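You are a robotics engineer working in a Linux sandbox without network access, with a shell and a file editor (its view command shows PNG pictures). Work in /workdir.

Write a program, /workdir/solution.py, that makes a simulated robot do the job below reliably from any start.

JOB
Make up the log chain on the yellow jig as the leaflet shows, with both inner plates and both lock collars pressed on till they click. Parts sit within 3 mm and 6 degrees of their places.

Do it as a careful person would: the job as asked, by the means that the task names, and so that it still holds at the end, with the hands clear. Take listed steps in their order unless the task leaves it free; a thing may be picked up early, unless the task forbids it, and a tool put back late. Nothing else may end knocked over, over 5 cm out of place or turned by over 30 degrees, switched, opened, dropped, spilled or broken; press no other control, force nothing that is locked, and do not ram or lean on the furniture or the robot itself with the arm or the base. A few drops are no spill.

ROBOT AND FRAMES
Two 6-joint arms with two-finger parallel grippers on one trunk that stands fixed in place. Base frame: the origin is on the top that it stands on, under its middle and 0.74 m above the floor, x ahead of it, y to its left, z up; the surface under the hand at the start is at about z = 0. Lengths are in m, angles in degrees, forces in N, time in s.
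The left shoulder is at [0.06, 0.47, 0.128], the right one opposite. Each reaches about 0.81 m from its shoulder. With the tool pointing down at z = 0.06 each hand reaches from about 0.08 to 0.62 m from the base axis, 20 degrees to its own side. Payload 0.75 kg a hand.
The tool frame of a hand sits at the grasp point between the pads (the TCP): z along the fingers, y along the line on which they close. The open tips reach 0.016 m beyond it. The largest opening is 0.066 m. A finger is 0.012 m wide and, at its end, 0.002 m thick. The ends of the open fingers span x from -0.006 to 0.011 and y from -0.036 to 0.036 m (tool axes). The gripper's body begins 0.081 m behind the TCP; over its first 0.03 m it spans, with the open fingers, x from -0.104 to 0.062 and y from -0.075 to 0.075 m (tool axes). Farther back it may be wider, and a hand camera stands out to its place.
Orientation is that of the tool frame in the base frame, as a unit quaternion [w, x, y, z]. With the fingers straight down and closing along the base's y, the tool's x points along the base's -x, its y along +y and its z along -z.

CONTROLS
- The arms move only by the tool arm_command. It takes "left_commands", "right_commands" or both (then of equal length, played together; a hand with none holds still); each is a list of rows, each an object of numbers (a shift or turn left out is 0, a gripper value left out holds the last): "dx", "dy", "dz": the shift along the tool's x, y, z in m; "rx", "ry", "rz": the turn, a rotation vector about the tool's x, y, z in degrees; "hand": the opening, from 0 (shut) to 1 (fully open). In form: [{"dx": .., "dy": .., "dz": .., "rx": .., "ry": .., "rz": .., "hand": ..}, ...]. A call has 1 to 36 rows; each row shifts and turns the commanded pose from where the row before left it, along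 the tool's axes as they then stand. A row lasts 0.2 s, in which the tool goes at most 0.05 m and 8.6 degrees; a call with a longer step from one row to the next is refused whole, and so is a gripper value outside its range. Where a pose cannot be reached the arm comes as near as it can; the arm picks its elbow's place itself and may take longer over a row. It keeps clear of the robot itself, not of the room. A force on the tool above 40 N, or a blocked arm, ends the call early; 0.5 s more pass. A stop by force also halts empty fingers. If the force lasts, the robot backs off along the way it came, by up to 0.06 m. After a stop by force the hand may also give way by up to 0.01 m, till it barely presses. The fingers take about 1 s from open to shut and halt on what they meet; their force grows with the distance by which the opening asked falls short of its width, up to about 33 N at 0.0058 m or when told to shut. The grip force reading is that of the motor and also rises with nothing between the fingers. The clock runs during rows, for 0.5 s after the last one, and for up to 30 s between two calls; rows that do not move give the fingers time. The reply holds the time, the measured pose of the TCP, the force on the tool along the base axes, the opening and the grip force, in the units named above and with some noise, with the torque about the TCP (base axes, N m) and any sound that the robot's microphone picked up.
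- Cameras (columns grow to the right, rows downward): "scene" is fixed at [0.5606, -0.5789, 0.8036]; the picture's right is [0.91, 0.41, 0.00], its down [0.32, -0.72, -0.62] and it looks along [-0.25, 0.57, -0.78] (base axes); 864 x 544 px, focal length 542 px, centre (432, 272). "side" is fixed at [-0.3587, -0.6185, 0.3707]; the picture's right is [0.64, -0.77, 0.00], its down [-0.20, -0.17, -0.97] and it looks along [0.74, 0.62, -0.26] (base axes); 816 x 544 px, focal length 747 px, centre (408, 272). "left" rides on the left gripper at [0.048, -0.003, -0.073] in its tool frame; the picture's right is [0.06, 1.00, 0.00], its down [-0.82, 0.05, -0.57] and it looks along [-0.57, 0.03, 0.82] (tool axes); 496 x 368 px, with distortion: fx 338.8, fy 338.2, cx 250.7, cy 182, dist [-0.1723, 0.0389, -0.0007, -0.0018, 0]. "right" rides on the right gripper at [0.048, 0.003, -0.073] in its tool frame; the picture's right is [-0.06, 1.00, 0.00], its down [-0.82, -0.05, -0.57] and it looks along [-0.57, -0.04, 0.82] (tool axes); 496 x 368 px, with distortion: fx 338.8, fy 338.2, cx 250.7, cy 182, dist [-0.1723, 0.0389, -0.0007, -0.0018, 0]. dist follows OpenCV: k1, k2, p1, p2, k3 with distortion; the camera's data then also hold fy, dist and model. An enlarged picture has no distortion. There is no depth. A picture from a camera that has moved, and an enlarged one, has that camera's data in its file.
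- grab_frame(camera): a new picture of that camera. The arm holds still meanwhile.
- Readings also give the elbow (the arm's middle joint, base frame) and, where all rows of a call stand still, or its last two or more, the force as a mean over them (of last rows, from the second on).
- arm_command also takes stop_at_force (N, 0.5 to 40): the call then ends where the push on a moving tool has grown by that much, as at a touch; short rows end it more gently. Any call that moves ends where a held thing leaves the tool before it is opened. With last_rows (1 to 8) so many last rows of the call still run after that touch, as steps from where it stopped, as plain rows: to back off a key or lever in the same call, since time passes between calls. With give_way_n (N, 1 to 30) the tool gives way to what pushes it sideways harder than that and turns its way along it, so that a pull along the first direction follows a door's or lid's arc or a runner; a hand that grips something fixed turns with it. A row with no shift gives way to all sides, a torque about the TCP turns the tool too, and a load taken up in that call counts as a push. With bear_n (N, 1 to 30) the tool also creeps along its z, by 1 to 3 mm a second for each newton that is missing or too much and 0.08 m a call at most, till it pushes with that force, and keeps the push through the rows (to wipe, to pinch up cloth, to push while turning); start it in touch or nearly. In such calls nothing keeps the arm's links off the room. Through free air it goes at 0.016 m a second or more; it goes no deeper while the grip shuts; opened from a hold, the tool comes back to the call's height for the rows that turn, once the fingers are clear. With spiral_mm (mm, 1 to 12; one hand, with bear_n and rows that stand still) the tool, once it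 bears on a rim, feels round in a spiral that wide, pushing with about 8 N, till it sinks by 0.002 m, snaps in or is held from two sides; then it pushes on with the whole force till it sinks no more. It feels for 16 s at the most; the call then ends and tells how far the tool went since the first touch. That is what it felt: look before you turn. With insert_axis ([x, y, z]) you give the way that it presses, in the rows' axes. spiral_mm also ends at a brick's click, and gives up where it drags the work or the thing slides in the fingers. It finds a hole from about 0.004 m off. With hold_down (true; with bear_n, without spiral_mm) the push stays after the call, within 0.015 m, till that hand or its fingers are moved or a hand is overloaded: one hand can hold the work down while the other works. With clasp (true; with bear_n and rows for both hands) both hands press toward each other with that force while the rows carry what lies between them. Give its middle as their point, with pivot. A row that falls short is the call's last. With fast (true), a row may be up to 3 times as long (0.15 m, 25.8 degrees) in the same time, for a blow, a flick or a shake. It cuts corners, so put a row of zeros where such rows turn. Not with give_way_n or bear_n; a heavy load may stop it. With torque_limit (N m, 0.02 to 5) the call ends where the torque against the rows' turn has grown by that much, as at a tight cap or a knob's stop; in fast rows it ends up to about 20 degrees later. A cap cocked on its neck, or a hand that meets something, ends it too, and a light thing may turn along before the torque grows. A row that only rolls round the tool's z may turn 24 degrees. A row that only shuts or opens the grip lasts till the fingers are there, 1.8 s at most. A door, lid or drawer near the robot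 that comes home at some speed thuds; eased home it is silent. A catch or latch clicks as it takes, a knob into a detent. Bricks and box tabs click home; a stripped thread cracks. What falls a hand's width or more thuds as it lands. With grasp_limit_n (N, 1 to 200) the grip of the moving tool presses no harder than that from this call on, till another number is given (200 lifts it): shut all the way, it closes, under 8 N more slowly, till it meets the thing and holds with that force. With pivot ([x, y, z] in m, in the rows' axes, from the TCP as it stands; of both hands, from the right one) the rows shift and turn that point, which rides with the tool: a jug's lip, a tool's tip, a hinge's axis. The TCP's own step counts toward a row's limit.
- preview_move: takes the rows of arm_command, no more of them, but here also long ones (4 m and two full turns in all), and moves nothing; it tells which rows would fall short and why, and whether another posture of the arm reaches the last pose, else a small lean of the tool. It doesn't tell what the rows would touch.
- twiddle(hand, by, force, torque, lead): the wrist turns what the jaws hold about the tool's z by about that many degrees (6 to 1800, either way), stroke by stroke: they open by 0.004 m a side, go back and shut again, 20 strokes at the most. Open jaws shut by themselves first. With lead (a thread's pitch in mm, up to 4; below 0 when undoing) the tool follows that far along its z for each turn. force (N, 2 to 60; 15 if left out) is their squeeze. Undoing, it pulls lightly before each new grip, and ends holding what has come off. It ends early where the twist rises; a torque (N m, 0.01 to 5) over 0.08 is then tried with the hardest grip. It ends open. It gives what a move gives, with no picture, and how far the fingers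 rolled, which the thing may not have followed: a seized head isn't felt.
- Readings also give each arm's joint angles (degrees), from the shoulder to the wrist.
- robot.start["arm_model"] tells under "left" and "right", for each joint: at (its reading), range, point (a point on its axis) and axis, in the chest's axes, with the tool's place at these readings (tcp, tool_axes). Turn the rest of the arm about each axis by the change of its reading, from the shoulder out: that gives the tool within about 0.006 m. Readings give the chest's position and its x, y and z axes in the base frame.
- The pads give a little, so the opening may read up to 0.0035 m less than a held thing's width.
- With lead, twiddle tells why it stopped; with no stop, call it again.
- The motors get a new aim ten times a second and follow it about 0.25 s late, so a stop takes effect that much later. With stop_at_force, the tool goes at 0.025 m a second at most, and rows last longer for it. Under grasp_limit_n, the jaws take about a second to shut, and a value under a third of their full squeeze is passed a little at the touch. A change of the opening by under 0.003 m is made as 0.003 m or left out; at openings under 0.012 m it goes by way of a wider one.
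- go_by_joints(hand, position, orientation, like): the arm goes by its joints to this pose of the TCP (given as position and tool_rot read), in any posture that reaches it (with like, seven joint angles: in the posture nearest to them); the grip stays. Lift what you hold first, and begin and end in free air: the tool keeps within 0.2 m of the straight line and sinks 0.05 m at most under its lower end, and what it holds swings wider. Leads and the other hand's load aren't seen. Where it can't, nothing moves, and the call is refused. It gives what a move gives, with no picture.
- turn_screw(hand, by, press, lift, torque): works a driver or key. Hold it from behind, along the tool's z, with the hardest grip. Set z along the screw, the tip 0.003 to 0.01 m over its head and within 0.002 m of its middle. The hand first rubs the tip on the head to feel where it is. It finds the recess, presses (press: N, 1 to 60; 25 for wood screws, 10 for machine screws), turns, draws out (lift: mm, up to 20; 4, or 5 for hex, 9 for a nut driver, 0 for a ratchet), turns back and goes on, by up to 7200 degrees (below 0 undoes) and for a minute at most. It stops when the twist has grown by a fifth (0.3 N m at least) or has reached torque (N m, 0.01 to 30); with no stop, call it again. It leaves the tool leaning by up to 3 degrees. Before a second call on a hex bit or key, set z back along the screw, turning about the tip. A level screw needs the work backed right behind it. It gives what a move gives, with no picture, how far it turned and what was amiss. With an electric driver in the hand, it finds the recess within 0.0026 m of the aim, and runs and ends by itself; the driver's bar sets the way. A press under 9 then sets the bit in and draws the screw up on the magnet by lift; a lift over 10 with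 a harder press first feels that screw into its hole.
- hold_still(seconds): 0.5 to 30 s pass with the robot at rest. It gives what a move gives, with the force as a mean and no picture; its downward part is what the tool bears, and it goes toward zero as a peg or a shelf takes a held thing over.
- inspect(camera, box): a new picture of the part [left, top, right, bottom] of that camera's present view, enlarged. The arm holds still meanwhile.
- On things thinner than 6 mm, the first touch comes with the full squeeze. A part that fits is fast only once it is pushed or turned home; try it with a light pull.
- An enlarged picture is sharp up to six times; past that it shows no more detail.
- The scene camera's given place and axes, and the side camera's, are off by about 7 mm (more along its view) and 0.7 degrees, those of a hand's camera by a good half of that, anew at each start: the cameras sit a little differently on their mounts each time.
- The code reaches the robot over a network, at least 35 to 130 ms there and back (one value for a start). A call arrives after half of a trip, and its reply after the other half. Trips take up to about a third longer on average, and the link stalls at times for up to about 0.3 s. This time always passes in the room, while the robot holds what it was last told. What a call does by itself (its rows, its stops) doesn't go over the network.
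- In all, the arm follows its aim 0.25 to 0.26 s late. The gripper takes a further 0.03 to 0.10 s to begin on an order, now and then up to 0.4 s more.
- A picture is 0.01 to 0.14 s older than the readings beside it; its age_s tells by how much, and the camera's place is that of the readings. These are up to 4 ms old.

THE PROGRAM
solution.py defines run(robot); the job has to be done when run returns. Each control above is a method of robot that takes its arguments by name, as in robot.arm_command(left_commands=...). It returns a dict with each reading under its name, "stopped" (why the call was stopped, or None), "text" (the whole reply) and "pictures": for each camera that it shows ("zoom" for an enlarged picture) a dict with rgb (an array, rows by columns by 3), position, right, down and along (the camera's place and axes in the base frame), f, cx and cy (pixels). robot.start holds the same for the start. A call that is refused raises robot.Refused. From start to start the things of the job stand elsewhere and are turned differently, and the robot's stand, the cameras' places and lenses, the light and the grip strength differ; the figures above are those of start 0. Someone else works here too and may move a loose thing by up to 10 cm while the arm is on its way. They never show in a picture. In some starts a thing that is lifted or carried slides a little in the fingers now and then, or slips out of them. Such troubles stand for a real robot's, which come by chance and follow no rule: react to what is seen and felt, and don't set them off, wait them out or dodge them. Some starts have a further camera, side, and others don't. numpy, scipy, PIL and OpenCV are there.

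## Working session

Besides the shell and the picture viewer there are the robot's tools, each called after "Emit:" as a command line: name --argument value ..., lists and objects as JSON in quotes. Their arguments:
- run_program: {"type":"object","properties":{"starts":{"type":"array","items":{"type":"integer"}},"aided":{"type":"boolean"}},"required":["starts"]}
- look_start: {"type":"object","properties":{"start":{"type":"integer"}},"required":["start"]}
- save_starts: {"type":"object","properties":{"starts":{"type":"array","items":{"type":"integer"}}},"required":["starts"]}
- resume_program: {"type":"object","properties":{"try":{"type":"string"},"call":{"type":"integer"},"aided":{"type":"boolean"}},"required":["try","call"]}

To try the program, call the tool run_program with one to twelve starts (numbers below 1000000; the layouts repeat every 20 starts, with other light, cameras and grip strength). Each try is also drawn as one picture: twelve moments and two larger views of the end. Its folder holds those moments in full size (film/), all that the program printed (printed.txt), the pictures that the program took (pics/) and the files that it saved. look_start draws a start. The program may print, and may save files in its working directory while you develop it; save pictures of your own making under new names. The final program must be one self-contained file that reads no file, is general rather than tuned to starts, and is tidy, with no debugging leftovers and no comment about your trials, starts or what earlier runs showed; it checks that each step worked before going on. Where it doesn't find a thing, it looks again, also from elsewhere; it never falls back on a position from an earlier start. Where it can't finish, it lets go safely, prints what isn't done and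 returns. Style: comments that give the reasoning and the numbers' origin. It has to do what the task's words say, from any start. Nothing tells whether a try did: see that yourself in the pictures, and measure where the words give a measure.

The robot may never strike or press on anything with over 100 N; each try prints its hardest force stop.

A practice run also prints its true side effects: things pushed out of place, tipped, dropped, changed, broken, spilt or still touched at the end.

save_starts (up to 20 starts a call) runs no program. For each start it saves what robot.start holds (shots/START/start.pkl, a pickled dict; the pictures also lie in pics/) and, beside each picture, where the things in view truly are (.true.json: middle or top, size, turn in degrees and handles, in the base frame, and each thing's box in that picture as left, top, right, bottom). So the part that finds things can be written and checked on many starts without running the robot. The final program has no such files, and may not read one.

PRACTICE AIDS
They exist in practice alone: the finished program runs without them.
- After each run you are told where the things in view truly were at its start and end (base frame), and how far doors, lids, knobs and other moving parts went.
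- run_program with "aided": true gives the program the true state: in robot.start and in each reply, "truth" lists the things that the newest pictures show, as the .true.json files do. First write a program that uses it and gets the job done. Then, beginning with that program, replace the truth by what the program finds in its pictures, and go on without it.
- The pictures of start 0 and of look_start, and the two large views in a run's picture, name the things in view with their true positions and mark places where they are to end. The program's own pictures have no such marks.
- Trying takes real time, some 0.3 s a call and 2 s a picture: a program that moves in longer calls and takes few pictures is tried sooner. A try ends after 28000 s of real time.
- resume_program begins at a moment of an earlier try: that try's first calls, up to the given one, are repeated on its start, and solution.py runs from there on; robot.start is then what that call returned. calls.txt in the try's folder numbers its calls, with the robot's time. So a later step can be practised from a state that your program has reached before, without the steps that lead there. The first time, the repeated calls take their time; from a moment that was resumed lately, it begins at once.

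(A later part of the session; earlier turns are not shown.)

Emit:
run_program --starts '[42,43,44,45,46,47,48,49]' --aided true

```text
start 42: the program ran to its end; ended at 1028 s after 616 calls; force stops 0; side effects: none; picture: runs/022_start42/film.png
truly, at the start (base frame, m): pin link middle [0.322, 0.211, 0.029], turned -139.0 degrees; bush link middle [0.44, 0.246, 0.017], turned -68.0 degrees; chain roller middle [0.425, 0.039, 0.013], turned -135.0 degrees; chain roller middle [0.25, 0.093, 0.013], turned 94.0 degrees; brass shim middle [0.184, -0.054, 0.001], turned 144.0 degrees; bush link middle [0.194, 0.267, 0.017], turned 63.0 degrees; chain roller middle [0.429, -0.167, 0.013], turned -98.0 degrees; chain roller middle [0.183, 0.073, 0.013], turned 6.0 degrees; brass shim middle [0.131, -0.014, 0.001], turned 23.0 degrees; spur plate middle [0.474, -0.257, 0.014], turned -76.0 degrees; inner plate middle [0.179, -0.258, 0.002], turned -71.0 degrees; lock collar middle [0.479, -0.059, 0.006], turned -63.0 degrees; inner plate middle [0.264, -0.265, 0.014], turned -88.0 degrees; lock collar middle [0.491, -0.142, 0.006], turned 61.0 degrees; sanding arbor middle [0.305, -0.43, 0.061], turned -90.0 degrees; wide washer middle [0.435, -0.45, 0.014], turned 90.0 degrees
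truly, at the end (base frame, m): pin link middle [0.355, -0.026, 0.041], turned 91.0 degrees; bush link middle [0.355, -0.091, 0.033], turned -90.0 degrees; chain roller middle [0.354, 0.008, 0.033], turned -148.0 degrees; chain roller middle [0.355, -0.059, 0.033], turned -85.0 degrees; brass shim middle [0.355, -0.059, 0.052], turned -10.0 degrees; bush link middle [0.355, 0.041, 0.033], turned -91.0 degrees; chain roller middle [0.355, -0.125, 0.033], turned -94.0 degrees; chain roller middle [0.355, 0.073, 0.033], turned 32.0 degrees; brass shim middle [0.355, 0.007, 0.052], turned -105.0 degrees; spur plate middle [0.367, -0.026, 0.055], turned -89.0 degrees; inner plate middle [0.355, 0.041, 0.049], turned 89.0 degrees; lock collar middle [0.354, 0.007, 0.063], turned -65.0 degrees; inner plate middle [0.355, -0.091, 0.049], turned -90.0 degrees; lock collar middle [0.355, -0.059, 0.063], turned 45.0 degrees; pilot drill middle [0.305, -0.49, 0.059], turned 90.0 degrees; sanding arbor middle [0.305, -0.43, 0.061], turned -90.0 degrees
pin link: it isn't where it was
pin link: it isn't where it was
roller: it isn't in its place
shim: it isn't in its place
The chain is made up; both inner plates and both collars have clicked.
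real 1686 cpu 123

start 43: the program ran to its end; ended at 1328 s after 860 calls; force stops 0; side effects: none; picture: runs/022_start43/film.png
truly, at the start (base frame, m): pin link middle [0.047, 0.238, 0.029], turned -172.0 degrees; bush link middle [0.12, -0.032, 0.017], turned 76.0 degrees; chain roller middle [0.437, 0.312, 0.013], turned 41.0 degrees; chain roller middle [0.204, 0.278, 0.013], turned 24.0 degrees; brass shim middle [0.45, 0.389, 0.001], turned -158.0 degrees; bush link middle [0.354, 0.301, 0.017], turned -110.0 degrees; chain roller middle [0.382, 0.169, 0.013], turned -161.0 degrees; chain roller middle [0.226, 0.032, 0.013], turned -130.0 degrees; brass shim middle [0.067, 0.167, 0.001], turned 137.0 degrees; spur plate middle [0.427, -0.183, 0.013], turned -89.0 degrees; inner plate middle [0.199, -0.095, 0.009], turned -89.0 degrees; lock collar middle [0.405, -0.008, 0.006], turned 98.0 degrees; inner plate middle [0.28, -0.2, 0.013], turned -91.0 degrees; lock collar middle [0.345, -0.093, 0.006], turned 173.0 degrees; sanding arbor middle [0.255, -0.33, 0.061], turned -90.0 degrees; leaflet middle [0.596, 0.082, 0.133], turned -91.0 degrees
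truly, at the end (base frame, m): pin link middle [0.301, 0.075, 0.043], turned 85.0 degrees; bush link middle [0.396, 0.085, 0.016], turned -84.0 degrees; chain roller middle [0.437, 0.312, 0.013], turned 41.0 degrees; chain roller middle [0.204, 0.278, 0.013], turned 24.0 degrees; brass shim middle [0.45, 0.389, 0.001], turned -158.0 degrees; bush link middle [0.304, 0.141, 0.035], turned -91.0 degrees; chain roller middle [0.382, 0.169, 0.013], turned -161.0 degrees; chain roller middle [0.167, 0.013, 0.013], turned -127.0 degrees; brass shim middle [0.067, 0.167, 0.001], turned 137.0 degrees; spur plate middle [0.427, -0.183, 0.013], turned -89.0 degrees; inner plate middle [0.199, -0.095, 0.009], turned -89.0 degrees; lock collar middle [0.405, -0.008, 0.006], turned 98.0 degrees; inner plate middle [0.28, -0.2, 0.013], turned -91.0 degrees; lock collar middle [0.345, -0.093, 0.006], turned 173.0 degrees; thumb screw middle [0.255, -0.44, 0.034], turned 90.0 degrees; brass washer middle [0.385, -0.425, 0.014], turned 90.0 degrees
bush link: it isn't in its place
bush link: one end has caught on a rim
bush link: it isn't in its place
bush link: no bush link is to be seen
bush link: no bush link is to be seen
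bush link: it hasn't gone home
bush link: it stops 3 mm short
bush link: it stops 6 mm short
bush link: it isn't in its place
bush link: no bush link is to be seen
Giving up: no bush link is to be seen. Not done: bush link, roller, inner plate, shim, spur plate, lock collar.
real 2134 cpu 478

start 44: the program ran to its end; ended at 975 s after 640 calls; force stops 0; side effects: none; picture: runs/022_start44/film.png
truly, at the start (base frame, m): pin link middle [0.199, 0.285, 0.029], turned 97.0 degrees; bush link middle [0.185, 0.049, 0.017], turned 45.0 degrees; chain roller middle [0.065, 0.207, 0.013], turned -54.0 degrees; chain roller middle [0.103, -0.135, 0.013], turned -178.0 degrees; brass shim middle [0.397, 0.021, 0.008], turned -71.0 degrees; bush link middle [0.281, 0.235, 0.017], turned 65.0 degrees; chain roller middle [0.404, 0.257, 0.013], turned 58.0 degrees; chain roller middle [0.052, -0.11, 0.013], turned -67.0 degrees; brass shim middle [0.348, 0.194, 0.001], turned 69.0 degrees; spur plate middle [0.412, -0.214, 0.014], turned -105.0 degrees; inner plate middle [0.239, -0.213, 0.014], turned -101.0 degrees; lock collar middle [0.399, 0.187, 0.006], turned 100.0 degrees; inner plate middle [0.3, -0.204, 0.014], turned -95.0 degrees; lock collar middle [0.481, -0.264, 0.006], turned 17.0 degrees; leaflet middle [0.574, 0.014, 0.133], turned -92.0 degrees; sanding arbor middle [0.255, -0.38, 0.061], turned -90.0 degrees
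truly, at the end (base frame, m): pin link middle [0.304, 0.025, 0.041], turned 90.0 degrees; bush link middle [0.305, -0.041, 0.033], turned 91.0 degrees; chain roller middle [0.304, 0.124, 0.033], turned -96.0 degrees; chain roller middle [0.305, -0.074, 0.033], turned 169.0 degrees; brass shim middle [0.304, -0.009, 0.052], turned 11.0 degrees; bush link middle [0.305, 0.091, 0.033], turned 90.0 degrees; chain roller middle [0.305, 0.058, 0.033], turned 26.0 degrees; chain roller middle [0.305, -0.009, 0.033], turned 105.0 degrees; brass shim middle [0.305, 0.058, 0.052], turned 53.0 degrees; spur plate middle [0.316, 0.025, 0.055], turned -90.0 degrees; inner plate middle [0.305, -0.041, 0.049], turned -89.0 degrees; lock collar middle [0.304, 0.058, 0.063], turned 83.0 degrees; inner plate middle [0.305, 0.091, 0.049], turned -90.0 degrees; lock collar middle [0.304, -0.008, 0.063], turned 106.0 degrees; pilot drill middle [0.255, -0.44, 0.059], turned 90.0 degrees; sanding arbor middle [0.255, -0.38, 0.061], turned -90.0 degrees
inner plate: stopped in row 11 (right hand): the held thing left the tool; the commanded pose is now the measured one
spur plate: it isn't in its place
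spur plate: the fingers closed to 0 mm
spur plate: chaos
The chain is made up; both inner plates and both collars have clicked.
real 1648 cpu 143

start 45: the program ran to its end; ended at 1056 s after 698 calls; force stops 0; side effects: none; picture: runs/022_start45/film.png
truly, at the start (base frame, m): pin link middle [0.253, 0.281, 0.029], turned -174.0 degrees; bush link middle [0.481, 0.243, 0.017], turned 103.0 degrees; chain roller middle [0.295, 0.391, 0.013], turned -120.0 degrees; chain roller middle [0.35, 0.269, 0.013], turned -109.0 degrees; brass shim middle [0.498, 0.02, 0.001], turned 87.0 degrees; bush link middle [0.397, 0.391, 0.017], turned 29.0 degrees; chain roller middle [0.132, 0.028, 0.013], turned -104.0 degrees; chain roller middle [0.24, 0.049, 0.013], turned -146.0 degrees; brass shim middle [0.309, 0.059, 0.007], turned 144.0 degrees; spur plate middle [0.479, -0.17, 0.014], turned -99.0 degrees; inner plate middle [0.3, -0.202, 0.013], turned -89.0 degrees; lock collar middle [0.435, 0.013, 0.006], turned 74.0 degrees; inner plate middle [0.255, -0.055, 0.002], turned -97.0 degrees; lock collar middle [0.386, -0.24, 0.006], turned -25.0 degrees; sanding arbor middle [0.305, -0.33, 0.061], turned -90.0 degrees; leaflet middle [0.648, 0.051, 0.133], turned -90.0 degrees
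truly, at the end (base frame, m): pin link middle [0.355, 0.075, 0.041], turned -89.0 degrees; bush link middle [0.355, 0.009, 0.033], turned 90.0 degrees; chain roller middle [0.354, 0.174, 0.033], turned -150.0 degrees; chain roller middle [0.354, 0.043, 0.033], turned -117.0 degrees; brass shim middle [0.355, 0.042, 0.052], turned 77.0 degrees; bush link middle [0.355, 0.141, 0.033], turned 90.0 degrees; chain roller middle [0.355, -0.023, 0.033], turned 2.0 degrees; chain roller middle [0.354, 0.108, 0.033], turned -129.0 degrees; brass shim middle [0.354, 0.108, 0.052], turned 92.0 degrees; spur plate middle [0.367, 0.075, 0.055], turned -89.0 degrees; inner plate middle [0.355, 0.009, 0.049], turned 91.0 degrees; lock collar middle [0.354, 0.108, 0.063], turned 89.0 degrees; inner plate middle [0.355, 0.141, 0.049], turned 90.0 degrees; lock collar middle [0.355, 0.042, 0.063], turned 154.0 degrees; pilot drill middle [0.305, -0.39, 0.059], turned 90.0 degrees; thumb screw middle [0.305, -0.44, 0.034], turned 90.0 degrees
inner plate: it doesn't click
inner plate: it doesn't click
inner plate: it doesn't click
inner plate: it has to be put on anew
shim: chaos
lock collar: chaos
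The chain is made up; both inner plates and both collars have clicked.
real 1860 cpu 103

start 46: the program ran to its end; ended at 1162 s after 810 calls; force stops 0; side effects: none; picture: runs/022_start46/film.png
truly, at the start (base frame, m): pin link middle [0.104, 0.093, 0.029], turned -28.0 degrees; bush link middle [0.34, 0.241, 0.017], turned -54.0 degrees; chain roller middle [0.14, -0.079, 0.013], turned -173.0 degrees; chain roller middle [0.204, 0.104, 0.013], turned 71.0 degrees; brass shim middle [0.256, -0.056, 0.001], turned 138.0 degrees; bush link middle [0.112, 0.264, 0.017], turned 175.0 degrees; chain roller middle [0.201, -0.045, 0.013], turned 158.0 degrees; chain roller middle [0.101, -0.135, 0.013], turned -173.0 degrees; brass shim middle [0.138, 0.201, 0.001], turned -44.0 degrees; spur plate middle [0.388, -0.202, 0.014], turned -89.0 degrees; inner plate middle [0.217, -0.256, 0.012], turned -118.0 degrees; lock collar middle [0.379, 0.159, 0.006], turned -137.0 degrees; inner plate middle [0.323, -0.209, 0.014], turned -92.0 degrees; lock collar middle [0.466, -0.281, 0.006], turned -86.0 degrees; sanding arbor middle [0.255, -0.38, 0.061], turned -90.0 degrees; wide washer middle [0.385, -0.4, 0.014], turned 90.0 degrees
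truly, at the end (base frame, m): pin link middle [0.305, 0.025, 0.041], turned 90.0 degrees; bush link middle [0.305, 0.091, 0.033], turned -90.0 degrees; chain roller middle [0.306, -0.007, 0.033], turned 143.0 degrees; chain roller middle [0.305, 0.125, 0.033], turned 58.0 degrees; brass shim middle [0.306, -0.008, 0.052], turned 18.0 degrees; bush link middle [0.305, -0.041, 0.033], turned -90.0 degrees; chain roller middle [0.306, -0.074, 0.033], turned 146.0 degrees; chain roller middle [0.305, 0.058, 0.033], turned 124.0 degrees; brass shim middle [0.305, 0.058, 0.052], turned -32.0 degrees; spur plate middle [0.317, 0.026, 0.055], turned -89.0 degrees; inner plate middle [0.305, 0.091, 0.049], turned 90.0 degrees; lock collar middle [0.305, 0.058, 0.063], turned -151.0 degrees; inner plate middle [0.305, -0.041, 0.049], turned -90.0 degrees; lock collar middle [0.305, -0.008, 0.063], turned -24.0 degrees; pilot drill middle [0.255, -0.44, 0.059], turned 90.0 degrees; sanding arbor middle [0.255, -0.38, 0.061], turned -90.0 degrees
roller: it isn't between the fingers
shim: it isn't in its place
shim: it can't be taken where it lies
shim: no grip is free after all
shim: it isn't where it was
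shim: chaos
shim: it isn't in its place
spur plate: chaos
The chain is made up; both inner plates and both collars have clicked.
real 2012 cpu 150

start 47: the program ran to its end; ended at 1040 s after 634 calls; force stops 0; side effects: none; picture: runs/022_start47/film.png
truly, at the start (base frame, m): pin link middle [0.187, 0.218, 0.029], turned -5.0 degrees; bush link middle [0.208, 0.32, 0.017], turned 3.0 degrees; chain roller middle [0.301, 0.36, 0.013], turned 135.0 degrees; chain roller middle [0.163, 0.035, 0.013], turned 176.0 degrees; brass shim middle [0.13, 0.111, 0.001], turned 9.0 degrees; bush link middle [0.059, 0.317, 0.017], turned -117.0 degrees; chain roller middle [0.098, -0.111, 0.013], turned 6.0 degrees; chain roller middle [0.091, -0.166, 0.013], turned -51.0 degrees; brass shim middle [0.192, 0.119, 0.001], turned 127.0 degrees; spur plate middle [0.332, -0.21, 0.014], turned -90.0 degrees; inner plate middle [0.173, -0.214, 0.014], turned -94.0 degrees; lock collar middle [0.333, -0.039, 0.006], turned 99.0 degrees; inner plate middle [0.237, -0.211, 0.014], turned -77.0 degrees; lock collar middle [0.317, -0.29, 0.006], turned 175.0 degrees; leaflet middle [0.516, 0.118, 0.133], turned -89.0 degrees; sanding arbor middle [0.205, -0.38, 0.061], turned -90.0 degrees
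truly, at the end (base frame, m): pin link middle [0.255, 0.024, 0.041], turned 91.0 degrees; bush link middle [0.255, -0.041, 0.033], turned 89.0 degrees; chain roller middle [0.254, 0.124, 0.033], turned 105.0 degrees; chain roller middle [0.254, 0.057, 0.033], turned 149.0 degrees; bush link middle [0.254, 0.091, 0.033], turned -91.0 degrees; chain roller middle [0.256, -0.009, 0.033], turned -67.0 degrees; chain roller middle [0.255, -0.075, 0.033], turned -7.0 degrees; brass shim middle [0.254, 0.057, 0.052], turned -126.0 degrees; spur plate middle [0.267, 0.024, 0.055], turned -89.0 degrees; inner plate middle [0.255, -0.041, 0.049], turned -91.0 degrees; lock collar middle [0.254, 0.057, 0.063], turned 113.0 degrees; inner plate middle [0.254, 0.091, 0.049], turned 89.0 degrees; lock collar middle [0.256, -0.009, 0.063], turned -154.0 degrees; brass washer middle [0.335, -0.475, 0.014], turned 90.0 degrees; pilot drill middle [0.205, -0.44, 0.059], turned 90.0 degrees; wide washer middle [0.335, -0.4, 0.014], turned 90.0 degrees
shim: chaos
shim: chaos
shim: chaos
The chain is made up; both inner plates and both collars have clicked.
real 1676 cpu 128

start 48: the program ran to its end; ended at 1028 s after 771 calls; force stops 0; side effects: none; picture: runs/022_start48/film.png
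truly, at the start (base frame, m): pin link middle [0.24, 0.134, 0.029], turned -87.0 degrees; bush link middle [0.18, 0.239, 0.017], turned -1.0 degrees; chain roller middle [0.174, 0.314, 0.013], turned 74.0 degrees; chain roller middle [0.178, 0.011, 0.013], turned -85.0 degrees; brass shim middle [0.4, 0.204, 0.001], turned -30.0 degrees; bush link middle [0.466, 0.311, 0.017], turned 122.0 degrees; chain roller middle [0.434, -0.024, 0.013], turned -76.0 degrees; chain roller middle [0.286, 0.002, 0.013], turned -91.0 degrees; brass shim middle [0.372, 0.279, 0.001], turned 115.0 degrees; spur plate middle [0.447, -0.215, 0.014], turned -93.0 degrees; inner plate middle [0.232, -0.134, 0.002], turned -114.0 degrees; lock collar middle [0.485, -0.062, 0.006], turned -10.0 degrees; inner plate middle [0.355, -0.21, 0.014], turned -90.0 degrees; lock collar middle [0.373, -0.124, 0.006], turned 175.0 degrees; sanding arbor middle [0.305, -0.38, 0.061], turned -90.0 degrees; pilot drill middle [0.305, -0.44, 0.059], turned 90.0 degrees
truly, at the end (base frame, m): pin link middle [0.355, 0.025, 0.041], turned -91.0 degrees; bush link middle [0.355, 0.091, 0.033], turned 90.0 degrees; chain roller middle [0.354, -0.008, 0.033], turned -6.0 degrees; chain roller middle [0.354, 0.124, 0.033], turned -99.0 degrees; brass shim middle [0.354, -0.008, 0.052], turned -57.0 degrees; bush link middle [0.355, -0.041, 0.033], turned -89.0 degrees; chain roller middle [0.356, -0.074, 0.033], turned 49.0 degrees; chain roller middle [0.355, 0.059, 0.033], turned -78.0 degrees; brass shim middle [0.356, 0.058, 0.052], turned 95.0 degrees; spur plate middle [0.367, 0.025, 0.055], turned -91.0 degrees; inner plate middle [0.355, -0.041, 0.049], turned -89.0 degrees; lock collar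 middle [0.355, 0.058, 0.063], turned 3.0 degrees; inner plate middle [0.355, 0.091, 0.049], turned -89.0 degrees; lock collar middle [0.354, -0.008, 0.063], turned 156.0 degrees; pilot drill middle [0.305, -0.44, 0.059], turned 90.0 degrees; thumb screw middle [0.305, -0.49, 0.034], turned 90.0 degrees
roller: it isn't in its place
spur plate: it isn't in its place
The chain is made up; both inner plates and both collars have clicked.
real 1801 cpu 144

start 49: the program ran to its end; ended at 1484 s after 1031 calls; force stops 9, the hardest at 40 N; side effects: none; picture: runs/022_start49/film.png
truly, at the start (base frame, m): pin link middle [0.531, 0.335, 0.029], turned 83.0 degrees; bush link middle [0.174, 0.314, 0.017], turned -70.0 degrees; chain roller middle [0.182, -0.033, 0.013], turned 25.0 degrees; chain roller middle [0.256, -0.071, 0.013], turned -149.0 degrees; brass shim middle [0.168, 0.128, 0.001], turned 40.0 degrees; bush link middle [0.446, 0.299, 0.017], turned 103.0 degrees; chain roller middle [0.499, -0.082, 0.013], turned -86.0 degrees; chain roller middle [0.461, -0.007, 0.013], turned 5.0 degrees; brass shim middle [0.233, 0.053, 0.001], turned -102.0 degrees; spur plate middle [0.439, -0.202, 0.014], turned -90.0 degrees; inner plate middle [0.257, -0.211, 0.014], turned -73.0 degrees; lock collar middle [0.505, -0.018, 0.006], turned 72.0 degrees; inner plate middle [0.333, -0.213, 0.014], turned -81.0 degrees; lock collar middle [0.429, -0.066, 0.006], turned 37.0 degrees; sanding arbor middle [0.305, -0.38, 0.061], turned -90.0 degrees; pilot drill middle [0.305, -0.44, 0.059], turned 90.0 degrees
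truly, at the end (base frame, m): pin link middle [0.355, 0.024, 0.041], turned 90.0 degrees; bush link middle [0.174, 0.314, 0.017], turned -70.0 degrees; chain roller middle [0.182, -0.033, 0.013], turned 25.0 degrees; chain roller middle [0.256, -0.071, 0.013], turned -149.0 degrees; brass shim middle [0.168, 0.128, 0.001], turned 40.0 degrees; bush link middle [0.363, 0.092, 0.069], turned 79.0 degrees; chain roller middle [0.499, -0.082, 0.013], turned -86.0 degrees; chain roller middle [0.461, -0.007, 0.013], turned 5.0 degrees; brass shim middle [0.233, 0.053, 0.001], turned -102.0 degrees; spur plate middle [0.439, -0.202, 0.014], turned -90.0 degrees; inner plate middle [0.257, -0.211, 0.014], turned -73.0 degrees; lock collar middle [0.505, -0.018, 0.006], turned 72.0 degrees; inner plate middle [0.333, -0.213, 0.014], turned -81.0 degrees; lock collar middle [0.429, -0.066, 0.006], turned 37.0 degrees; pilot drill middle [0.305, -0.44, 0.059], turned 90.0 degrees; thumb screw middle [0.305, -0.49, 0.034], turned 90.0 degrees
bush link: it isn't in its place
bush link: no bush link is to be seen
bush link: stopped in row 5 (left hand): the force on the tool passed its limit at 40 N (the readings are from after the stop); the commanded pose is now the measured one
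bush link: stopped in row 6 (left hand): the force on the tool passed its limit at 40 N (the readings are from after the stop); the commanded pose is now the measured one
bush link: stopped in row 5 (left hand): the force on the tool passed its limit at 40 N (the readings are from after the stop); the commanded pose is now the measured one
bush link: stopped in row 6 (left hand): the force on the tool passed its limit at 40 N (the readings are from after the stop); the commanded pose is now the measured one
bush link: stopped in row 6 (left hand): the force on the tool passed its limit at 40 N (the readings are from after the stop); the commanded pose is now the measured one
bush link: stopped in row 5 (left hand): the force on the tool passed its limit at 40 N (the readings are from after the stop); the commanded pose is now the measured one
bush link: no bush link is to be seen
bush link: stopped in row 6 (left hand): the force on the tool passed its limit at 40 N (the readings are from after the stop); the commanded pose is now the measured one
bush link: stopped in row 5 (left hand): the force on the tool passed its limit at 40 N (the readings are from after the stop); the commanded pose is now the measured one
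bush link: stopped in row 6 (left hand): the force on the tool passed its limit at 40 N (the readings are from after the stop); the commanded pose is now the measured one
Giving up: stopped in row 6 (left hand): the force on the tool passed its limit at 40 N (the readings are from after the stop); the commanded pose is now the measured one. Not done: bush link, roller, inner plate, shim, spur plate, lock collar.
real 2604 cpu 757
```

```bash
cd /workdir; ls; wc -l src/*; ls runs | tail -30; cat mk.sh mkfinal.sh
```

```text
dev
mk.sh
mkfinal.sh
old
pics
runs
shots
solution.py
src
start0
tmp
    95 src/a_geom.py
   431 src/b_vision.py
    62 src/c_kin.py
   189 src/d_parts.py
   392 src/e_arm.py
   203 src/f_find.py
   244 src/g_bench.py
   262 src/h_plan.py
   381 src/i_job.py
  2259 total
019_start23
019_start26
019_start28
019_start29
019_start31
019_start32
019_start33
019_start36
019_start39
020_start22
020_start23
020_start24
020_start25
020_start27
020_start30
020_start34
020_start35
020_start37
020_start38
020_start39
020_start41
021_start27
022_start42
022_start43
022_start44
022_start45
022_start46
022_start47
022_start48
022_start49
#!/bin/bash
cd /workdir; cat src/*.py dev/harness.py "$@" > solution.py; python3 -c "import solution"; rm -rf __pycache__
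#!/bin/bash
cd /workdir; cat src/*.py | grep -v '# DEBUG' > solution.py; python3 -c "import solution"; rm -rf __pycache__
```

```bash
cd /workdir; cat src/a_geom.py src/b_vision.py
```

```text
import contextlib
import functools
import itertools
import math
from collections import namedtuple

import cv2
import numpy as np
from scipy.linalg import block_diag
from scipy.spatial import ConvexHull

# Lengths are in mm and angles in radians throughout; the robot's metres and
# degrees are converted where they come in and go out. A pose is a 4x4 matrix.
DEG = math.pi / 180
X, Y, Z = np.eye(3)
DOWN = np.diag([-1.0, 1, -1])            # the tool pointing down, its camera on the robot's side


def turn(vector):
    return cv2.Rodrigues(np.asarray(vector, float))[0]


def turn_of(matrix):
    """The rotation vector of a matrix (Rodrigues rounds tiny turns to zero)."""
    sine = np.array([matrix[2, 1] - matrix[1, 2], matrix[0, 2] - matrix[2, 0],
                     matrix[1, 0] - matrix[0, 1]]) / 2
    if np.linalg.norm(sine) < 1e-3 and np.trace(matrix[:3, :3]) > 0:
        return sine
    return cv2.Rodrigues(np.ascontiguousarray(matrix[:3, :3]))[0].ravel()


def pose(shift=(0, 0, 0), rotation=(0, 0, 0)):
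    """A pose from a shift and a rotation (a matrix or a rotation vector)."""
    result = np.eye(4)
    rotation = np.asarray(rotation, float)
    result[:3, :3] = rotation if rotation.ndim == 2 else turn(rotation)
    result[:3, 3] = shift
    return result


def inverse(t):
    return pose(-t[:3, :3].T @ t[:3, 3], t[:3, :3].T)


def carry(t, points):
    return np.asarray(points, float) @ t[:3, :3].T + t[:3, 3]


def six(t):
    """Shift and rotation vector of a pose, as one vector."""
    return np.r_[t[:3, 3], turn_of(t)]


def unit(v):
    return v / np.maximum(np.linalg.norm(v, axis=-1, keepdims=True), 1e-12)


def heading(v):
    return math.atan2(v[1], v[0])


def nearest_rotation(matrix):
    u, _, v = np.linalg.svd(matrix)
    return u @ v


def quaternion_matrix(q):
    w, v = q[0], np.asarray(q[1:], float)
    return turn(unit(v) * 2 * math.atan2(np.linalg.norm(v), w))


def lifted(t, height):
    return pose(Z * height) @ t


def levelled(t, z, eye=None):
    """A pose made level and brought to a height: straight, or along the line to an eye."""
    ray = Z if eye is None else eye - t[:3, 3]
    return pose(t[:3, 3] + ray * (z - t[2, 3]) / ray[2], Z * heading(t[:3, 0]))


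def apart(a, b):
    """The distance between two points as seen from above."""
    return math.hypot(a[0] - b[0], a[1] - b[1])


def box_round(point, reach):
    return point + reach * np.array(list(itertools.product((-1, 1), (-1, 1), (0,))))


def lean_of(t):
    """How far a frame's z axis is from the vertical, pointing up or down."""
    return math.acos(min(1, abs(t[2, 2])))


class Shape:
    """A rigid thing in its own frame: convex solids with upright round holes
    (to tell what hides what) and the edges that a picture shows of it."""

    def __init__(self):
        self.solids, self.tubes = [], []
        self.points, self.tangents = np.empty((0, 3)), np.empty((0, 3))
        self.corners = np.empty((0, 3))

    def solid(self, corners, holes=()):
        planes = np.unique(ConvexHull(corners).equations.round(4), axis=0)
        middle = corners.mean(axis=0)
        self.solids.append((planes, holes, corners, middle, np.linalg.norm(corners - middle, axis=1).max()))
        self.corners = np.vstack([self.corners, corners])
        self.reach = np.linalg.norm(self.corners, axis=1).max()
        return self

    def edge(self, line):
        """Sample a polyline about every mm; short ones more densely."""
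        line = np.asarray(line, float)
        steps = np.diff(line, axis=0)
        run = np.r_[0, np.cumsum(np.linalg.norm(steps, axis=1))]
        count = max(round(run[-1]), min(48, round(3 * run[-1])))
        at = (np.arange(count) + 0.5) / count * run[-1]
        i = np.searchsorted(run, at) - 1
        self.points = np.vstack([self.points, line[i] + unit(steps[i]) * (at - run[i])[:, None]])
        self.tangents = np.vstack([self.tangents, unit(steps[i])])
        return self

    def loop(self, outline, z):
        return self.edge(raised(np.vstack([outline, outline[:1]]), z))

    def slab(self, outline, bottom, top, holes=()):
        self.solid(np.vstack([raised(outline, bottom), raised(outline, top)]), holes)
        for z in (bottom, top):
            self.loop(outline, z)
            for x, y, radius in holes:
                self.loop(circle(x, y, radius), z)
        return self

    def turned(self, x, radius, bottom, top, bevel, foot_bevel=0, bore=0, bore_bevel=0):
        """A pin or ring round the upright line through (x, 0)."""
        rims = [(radius, bottom + foot_bevel), (radius, top - bevel), (radius - bevel, top)]
        self.solid(np.vstack([raised(circle(x, 0, r, 20), z) for r, z in rims]), [(x, 0, bore)] if bore else ())
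        if bore:
            rims += [(bore + bore_bevel, top), (bore, top - bore_bevel), (bore, bottom + bore_bevel)]
        for r, z in rims:
            self.loop(circle(x, 0, r), z)
        self.tubes.append((x, radius, bottom + foot_bevel, top - bevel))
        return self

    def cloud(self):
        """Points over the shape, for judging clearance: corners, edges and the flanks of round pieces."""
        flanks = [raised(circle(x, 0, radius, 8), z) for x, radius, bottom, top in self.tubes
                  for z in np.arange(bottom, top, 6)]
        points = np.vstack([self.corners, self.points, *flanks])
        return points[np.unique((points // 3).astype(int), axis=0, return_index=True)[1]]

    def edges_from(self, eye):
        """Edge points and tangents, with the flanks of round pieces as seen from the eye."""
        points, tangents = [self.points], [self.tangents]
        for x, radius, bottom, top in self.tubes:
            away = eye[:2] - (x, 0)
            spread = math.acos(min(1, radius / max(np.linalg.norm(away), 1e-6)))
            heights = np.linspace(bottom, top, 26)[1:-1] if top - bottom > 5 else np.empty(0)
            for angle in (heading(away) - spread, heading(away) + spread):
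                points.append(np.outer(heights, Z) + (x + radius * math.cos(angle), radius * math.sin(angle), 0))
                tangents.append(np.tile(Z, (len(heights), 1)))
        return np.vstack(points), np.vstack(tangents)

    def hides(self, points, eye, margin=-0.08):
        """Which of the lines from the points to the eye pass through the shape.
        The solids are taken a hair smaller, so that none hides its own edges."""
        hidden = np.zeros(len(points), bool)
        rays = eye - points
        for planes, holes, _, middle, radius in self.solids:
            share = np.clip(np.sum((middle - points) * rays, axis=1) / np.sum(rays * rays, axis=1), 0, 1)
            near = np.flatnonzero(~hidden & (np.linalg.norm(points + share[:, None] * rays - middle, axis=1)
                                             < radius + max(margin, 0)))
            if not len(near):
                continue
            height = points[near] @ planes[:, :3].T + planes[:, 3] - margin
            slope = rays[near] @ planes[:, :3].T
            slope[np.abs(slope) < 1e-9] = 1e-9
            crossing = -height / slope
            enter = np.maximum(np.where(slope < 0, crossing, 0).max(axis=1), 0)
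            leave = np.minimum(np.where(slope > 0, crossing, 1).min(axis=1), 1)
            hit = enter < leave
            for x, y, bore in holes:
                ends = [np.linalg.norm(points[near, :2] + t[:, None] * rays[near, :2] - (x, y), axis=1)
                        for t in (enter, leave)]
                hit &= np.maximum(*ends) > bore - margin
            hidden[near[hit]] = True
        return hidden


def circle(x, y, radius, sides=48):
    angles = np.arange(sides) * 2 * math.pi / sides
    return np.c_[x + radius * np.cos(angles), y + radius * np.sin(angles)]


def rectangle(x0, x1, y0, y1):
    return np.array([[x0, y0], [x1, y0], [x1, y1], [x0, y1]], float)


def stadium(half_pitch, radius, sides=10):
    angles = np.linspace(-math.pi / 2, math.pi / 2, sides + 1)
    end = np.c_[half_pitch + radius * np.cos(angles), radius * np.sin(angles)]
    return np.vstack([end, -end])


def raised(outline, z):
    return np.c_[outline, np.full(len(outline), float(z))]


def sureness(shift, degrees):
    """The information matrix of a pose with these standard deviations."""
    return np.diag(1 / np.r_[np.ones(3) * shift, np.ones(3) * degrees * DEG] ** 2)


def level_sureness(shift, degrees):
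    """The same for a thing that can only slide and turn on what it lies on."""
    return sureness([shift, shift, 0.01], [0.01, 0.01, degrees])


class Body:
    """A shape at a pose."""

    def __init__(self, shape, at):
        self.shape, self.pose = shape, at

    def hides(self, points, eye, **how):
        back = inverse(self.pose)
        return self.shape.hides(carry(back, points), carry(back, eye), **how)

    def may_hide(self, other, eye):
        """Whether the balls round the two bodies overlap as seen from the eye."""
        rays = [body.pose[:3, 3] - eye for body in (self, other)]
        spread = sum(math.asin(min(1, body.shape.reach / np.linalg.norm(ray))) for body, ray in zip((self, other), rays))
        return spread > 90 * DEG or unit(rays[0]) @ unit(rays[1]) > math.cos(spread)

    def placed(self, points):
        return carry(self.pose, points)

    def distance(self, points, enough):
        """How far the nearest of the points is from the body (a little too low near its corners)."""
        local = carry(inverse(self.pose), points)
        return min((planes[:, :3] @ local.T + planes[:, 3:]).max(axis=0).min(initial=enough)
                   for planes, *_ in self.shape.solids)


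class Room:
    """The bodies that a hand has to keep clear of."""

    def __init__(self, bodies):
        self.cloud = np.vstack([np.empty((0, 3)), *(body.placed(body.shape.cloud) for body in bodies)])
        self.planes, boxes = [], []
        for body in bodies:
            for planes, _, corners, *_ in body.shape.solids:
                self.planes.append(planes @ inverse(body.pose))
                boxes.append([body.placed(corners).min(axis=0), body.placed(corners).max(axis=0)])
        self.boxes = np.reshape(boxes, (-1, 2, 3))

    def clearance(self, bodies, enough=20, floor=0.0):
        """What doesn't rise above the floor is left out: the fingertips may come down on that."""
        least = enough
        for body in bodies:
            points = body.placed(body.shape.cloud)
            low, high = points.min(axis=0) - max(least, 1), points.max(axis=0) + max(least, 1)
            low[2] = max(low[2], floor + 1.2)
            near = np.all((self.boxes[:, 0] < high) & (self.boxes[:, 1] > low), axis=1)
            for planes in itertools.compress(self.planes, near):
                least = min(least, (planes[:, :3] @ points.T + planes[:, 3:]).max(axis=0).min())
            if near.any():
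                least = body.distance(self.cloud[np.all((self.cloud < high) & (self.cloud > low), axis=1)], least)
        return least


def lowest(bodies):
    return min(body.placed(body.shape.corners)[:, 2].min() for body in bodies)


class View:
    """An undistorted picture and the pose of its camera (x right, y down, z along)."""

    def __init__(self, picture, at, table=None):
        self.rgb, self.pose = picture["rgb"], at
        self.table = table                   # the table's colour in this camera
        # Pixel centres lie at half numbers in the camera's data, at whole ones in the array.
        self.f, self.centre = picture["f"], np.array([picture["cx"], picture["cy"]]) - 0.5
        self.size = np.array(self.rgb.shape[1::-1])
        smooth = cv2.GaussianBlur(self.rgb.astype(np.float32), (0, 0), 0.7)
        self.gx = cv2.Sobel(smooth, cv2.CV_32F, 1, 0, scale=1 / 8)
        self.gy = cv2.Sobel(smooth, cv2.CV_32F, 0, 1, scale=1 / 8)
        # Most of a picture is flat, so the median gradient measures its grain.
        self.grain = max(float(np.median(np.linalg.norm(self.gx[::3, ::3], axis=2))), 0.5)
        self.blinds = []                     # bodies that only hide: the fingers
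        self.claimed = np.zeros(self.rgb.shape[:2], np.float32)      # edges that are accounted for
        self.blurred = {}

    @property
    def eye(self):
        return self.pose[:3, 3]

    def project(self, points):
        local = carry(inverse(self.pose), points)
        return local[..., :2] / np.maximum(local[..., 2:], 1) * self.f + self.centre

    def rays(self, pixels):
        flat = (np.asarray(pixels, float) - self.centre) / self.f
        return np.concatenate([flat, np.ones_like(flat[..., :1])], axis=-1) @ self.pose[:3, :3].T

    def on_level(self, pixels, z):
        rays = self.rays(pixels)
        return self.eye + rays * ((z - self.pose[2, 3]) / rays[..., 2:])

    def from_above(self, corner, size, z, step=1.0):
        """The picture laid on a level: an array indexed [x, y] from that corner on,
        and which of it the camera sees past the fingers."""
        first = carry(inverse(self.pose), [*corner, z])
        local = (first + step * np.arange(size[0])[:, None, None] * self.pose[0, :3]).astype(np.float32) \
            + (step * np.arange(size[1])[:, None] * self.pose[1, :3]).astype(np.float32)
        pixels = local[..., :2] / np.maximum(local[..., 2:], 1) * np.float32(self.f) + self.centre.astype(np.float32)
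        free = np.ones(self.rgb.shape[:2], np.uint8)
        for blind in self.blinds:
            for _, _, corners, *_ in blind.shape.solids:
                outline = cv2.convexHull(self.project(blind.placed(corners)).astype(np.int32))
                cv2.polylines(cv2.fillConvexPoly(free, outline, 0), [outline], True, 0, 5)
        if step not in self.blurred:
            fineness = step * self.f / np.linalg.norm(self.eye - self.on_level(self.centre, 0))
            self.blurred[step] = cv2.GaussianBlur(self.rgb, (0, 0), max(0.6, 0.5 * fineness)).astype(np.float32)
        return (cv2.remap(self.blurred[step], pixels, None, cv2.INTER_LINEAR, borderMode=cv2.BORDER_REPLICATE),
                cv2.remap(free, pixels, None, cv2.INTER_NEAREST) > 0)

    def footprint(self, area, margin=0):
        """The rectangle of an area that a hand's camera sees, without the far and slanting part."""
        corners = self.on_level(np.array([[0, 0], [1, 0], [1, 0.7], [0, 0.7]]) * self.size, 0)[:, :2]
        return np.clip([corners.min(axis=0) - margin, corners.max(axis=0) + margin], *area)

    def table_colour(self, area):
        image, seen = self.from_above(area[0], ((area[1] - area[0]) / 5).astype(int), 0, 5)
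        return np.median(image[seen], axis=0)

    def holds(self, pixels, border=3):
        return np.all((pixels > border) & (pixels < self.size - 1 - border), axis=-1)

    def visible_edges(self, body, scene, spacing=5):
        """Points of the body's edges that the camera can see, about so many pixels
        apart: in the body's frame, in the picture, their normals there, and what
        share they are of those that it would see with nothing in the way."""
        eye = self.eye
        own_eye = carry(inverse(body.pose), eye)
        points, tangents = body.shape.edges_from(own_eye)
        every = max(1, round(spacing * np.linalg.norm(own_eye) / self.f))
        points, tangents = points[::every], tangents[::every]
        facing = ~body.shape.hides(points, own_eye)
        world = body.placed(points)
        pixels = self.project(world)
        seen = np.flatnonzero(facing & self.holds(pixels))
        for other in scene:
            if other is not body and other.may_hide(body, eye):
                seen = seen[~other.hides(world[seen], eye)]
        for blind in self.blinds:
            seen = seen[~blind.hides(world[seen], eye, margin=0.6)]
        along = unit(self.project(carry(body.pose, points[seen] + 0.1 * tangents[seen])) - pixels[seen])
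        return points[seen], pixels[seen], along[:, ::-1] * (1, -1), len(seen) / max(facing.sum(), 1)

    def contrast(self, pixels, normals, reach):
        """How steeply the colour changes across an edge, in units of the grain,
        at each half pixel along its normal."""
        offsets = np.arange(-2 * reach, 2 * reach + 1) / 2
        along = normals[:, ::-1] * (-1, 1)
        line = pixels[:, None] + offsets[:, None] * normals[:, None]
        gx = gy = 0
        for shift in (-2, 0, 2):
            where = (line + shift * along[:, None]).astype(np.float32)
            gx = gx + cv2.remap(self.gx, where, None, cv2.INTER_CUBIC) / 3
            gy = gy + cv2.remap(self.gy, where, None, cv2.INTER_CUBIC) / 3
        across, lengthwise = (np.linalg.norm(gx * d[:, None, :1] + gy * d[:, None, 1:], axis=2)
                              for d in (normals, along))
        return offsets, across / self.grain, lengthwise / self.grain

    def edge_candidates(self, pixels, normals, reach):
        """For each point the four likeliest edges along its normal: offset and weight."""
        offsets, across, lengthwise = self.contrast(pixels, normals, reach)
        before, peak, after = across[:, :-2], across[:, 1:-1], across[:, 2:]
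        found = (peak > before) & (peak >= after)
        where = offsets[1:-1] + 0.25 * (after - before) / np.maximum(2 * peak - before - after, 1e-6) * found
        # An edge counts half at 2.5 grains, and less if it runs across the model's.
        strength = np.maximum(peak - 1.5 * lengthwise[:, 1:-1], 0) * found
        weight = strength ** 3 / (strength ** 3 + 2.5 ** 3)
        best = np.argsort(-weight * np.exp(-(where / reach) ** 2), axis=1)[:, :4]
        return np.take_along_axis(where, best, 1), np.take_along_axis(weight, best, 1)

    def support(self, body, scene):
        """The share of the body's visible edges that the picture shows, and the share that is visible."""
        _, pixels, normals, visible = self.visible_edges(body, scene)
        if len(pixels) < 8:
            return 0.0, 0.0
        where, weight = self.edge_candidates(pixels, normals, 3)
        hits = np.max(weight * np.exp(-0.5 * (where / 0.9) ** 2), axis=1)
        claimed = self.claimed[tuple(np.round(pixels).astype(int).T[::-1])]
        hits *= claimed == 0
        # The four directions count about alike, so long straight sides can't outvote the rest.
        directions = np.round(np.arctan2(*normals.T) / (45 * DEG)).astype(int) % 4
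        counts = np.bincount(directions, np.where(claimed, claimed, 1), 4) + len(hits) / 100
        return float(np.average(np.bincount(directions, hits, 4) / counts, weights=counts ** 0.3)), visible

    def claim(self, body, scene, weight=1.0):
        """Put the body's edges down to it. They speak for nothing else, and against it with this weight."""
        for x, y in np.round(self.visible_edges(body, scene, 1)[1]).astype(int).tolist():
            cv2.circle(self.claimed, (x, y), 2, weight, -1)

    def tinted(self, rgb, tint):
        """Which of these colours have the tint: ranges of red over green and of green
        over blue, as logarithms and taken against the table, which undoes the colour cast."""
        chroma = -np.diff(np.log(rgb + 8.0) - np.log(self.table + 8.0))
        return np.all((chroma > np.array(tint)[:, 0]) & (chroma < np.array(tint)[:, 1]), axis=-1) | (rgb[..., 1] > 245)

    def colours(self, points):
        return cv2.remap(self.rgb, self.project(points).astype(np.float32)[None], None, cv2.INTER_LINEAR)[0]


def fit(views, scene, free, used=None, reaches=(8, 3)):
    """Move what is free until the edges of the bodies in `used` (default: the
    scene) lie on the pictures'. `free` maps a body, or a view for its camera,
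    to the information matrix of its present pose. Returns the information
    that the pictures alone gave, six rows for each of `free` in turn."""
    start = {thing: thing.pose.copy() for thing in free}
    columns = {thing: slice(6 * i, 6 * i + 6) for i, thing in enumerate(free)}
    prior = block_diag(*free.values())
    gained = np.zeros_like(prior)
    for reach in reaches:
        found = []
        for view, body in itertools.product(views, scene if used is None else used):
            points, pixels, normals, _ = view.visible_edges(body, scene)
            if not len(points):
                continue
            to_camera = inverse(view.pose) @ body.pose
            local = carry(to_camera, points)
            pull = np.c_[normals, -np.sum(normals * local[:, :2], axis=1) / local[:, 2]] * view.f / local[:, 2:]
            slope = np.zeros((len(points), len(prior)))
            if view in free:
                slope[:, columns[view]] = -np.c_[pull, np.cross(local, pull)]
            if body in free:
                own = pull @ to_camera[:3, :3]
                slope[:, columns[body]] = np.c_[own, np.cross(points, own)]
            found.append((slope, *view.edge_candidates(pixels, normals, reach)))
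        if not found:
            break
        slope, where, weight = map(np.vstack, zip(*found))
        drift = np.concatenate([six(inverse(start[thing]) @ thing.pose) for thing in free])
        step = np.zeros(len(prior))
        # Each point is shared out among its candidates, ever more narrowly.
        for width in np.geomspace(reach / 2, max(0.6, reach / 8), 12):
            share = weight * np.exp(-0.5 * ((where - (slope @ step)[:, None]) / width) ** 2)
            share /= share.sum(axis=1, keepdims=True) + 0.25
            # Neighbouring points err together, so each counts as good to twice the width.
            share /= (2 * width) ** 2
            gained = slope.T @ (slope * share.sum(axis=1)[:, None])
            step = np.linalg.solve(gained + prior, slope.T @ np.sum(share * where, axis=1) - prior @ drift)
        for thing in free:
            thing.pose = thing.pose @ pose(step[columns[thing]][:3], step[columns[thing]][3:])
    return gained


class Sweep:
    """A search for shapes over a rectangle of the table, on a grid of the given step."""

    def __init__(self, view, area, step, margin):
        self.view, self.step, self.margin = view, step, math.ceil(margin / step)
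        self.corner = area[0]
        self.size = np.ceil((area[1] - area[0]) / step).astype(int) + 1
        self.middle = np.r_[area.mean(axis=0), 0]
        self.fields = {}

    def field(self, z):
        """The picture's edges laid on a level, as complex numbers of at most unit size
        at twice their normal's angle: those along a model's edge add up, others cancel."""
        if z not in self.fields:
            image, seen = self.view.from_above(self.corner - self.margin * self.step,
                                               self.size + 2 * self.margin, z, self.step)
            slopes = cv2.Sobel(image, cv2.CV_32F, 0, 1) + 1j * cv2.Sobel(image, cv2.CV_32F, 1, 0)
            field = np.einsum("ijk,ijk->ij", slopes, slopes)
            # An edge counts half where it is three times as steep as the wood's usual grain.
            usual = np.median(np.abs(field[seen][::3])) if seen.any() else 0
            self.fields[z] = (field / (np.abs(field) + 9 * usual + 10) * seen).astype(np.complex64)
        return self.fields[z]

    def match(self, kind, stance):
        """At each place of the grid, the share of the kind's edges that the picture shows."""
        shape = kind.shape
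        eye = self.view.eye - self.middle
        points, tangents = shape.edges_from(carry(inverse(stance), eye))
        every = max(1, len(points) // 100)
        points, tangents = points[::every], tangents[::every]
        seen = ~shape.hides(points, carry(inverse(stance), eye))
        points, tangents = carry(stance, points[seen]), tangents[seen] @ stance[:3, :3].T
        # Points slide along their line of sight on to a few levels.
        rays = (eye - points) / (eye - points)[:, 2:]
        levels = np.round(points[:, 2] / (4 * self.step)) * 4 * self.step
        cells = np.round((points + rays * (levels - points[:, 2])[:, None])[:, :2] / self.step).astype(int)
        along = unit((tangents - rays * tangents[:, 2:])[:, :2])
        weights = -(along @ (1, -1j)).astype(np.complex64) ** 2
        total = np.zeros(self.size, np.complex64)
        # With their mean taken off, the wood's parallel lines score nothing; nor would a rail's.
        weights -= weights.mean() * bool(kind.holds)
        for z, (i, j), weight in zip(levels, np.clip(cells + self.margin, 0, 2 * self.margin), weights):
            total += self.field(z)[i:i + self.size[0], j:j + self.size[1]] * weight
        return total.real / len(points)

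    def candidates(self, kind, stances, count, jig):
        """The poses of the best matches that lie apart. Only over the jig can a thing lie higher than on it."""
        scores, which = np.zeros(self.size, np.float32), np.zeros(self.size, int)
        cells = self.corner + self.step * np.stack(np.indices(self.size), axis=-1)
        over_jig = np.all(np.abs((cells - jig.pose[:2, 3]) @ jig.pose[:2, :2]) < jig.shape.corners[:, :2].max(axis=0) + 10, axis=-1)
        for i, stance in enumerate(stances):
            match = self.match(kind, stance) * (over_jig | (lowest([Body(kind.shape, stance)]) < 14))
            which[match > scores] = i
            scores = np.maximum(scores, match)
        if kind.tint:
            image, _ = self.view.from_above(self.corner, self.size, 8, self.step)
            near = cv2.blur(self.view.tinted(image, kind.tint).astype(np.float32), (int(2 * kind.radius / self.step),) * 2)
            scores *= np.minimum(near / 0.12, 1)
        for _ in range(count):
            i, j = np.unravel_index(scores.argmax(), scores.shape)
            if scores[i, j] < 0.2:
                return
            yield pose([*cells[i, j], 0]) @ stances[which[i, j]]
            scores[max(i - 5, 0):i + 6, max(j - 5, 0):j + 6] = 0
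```

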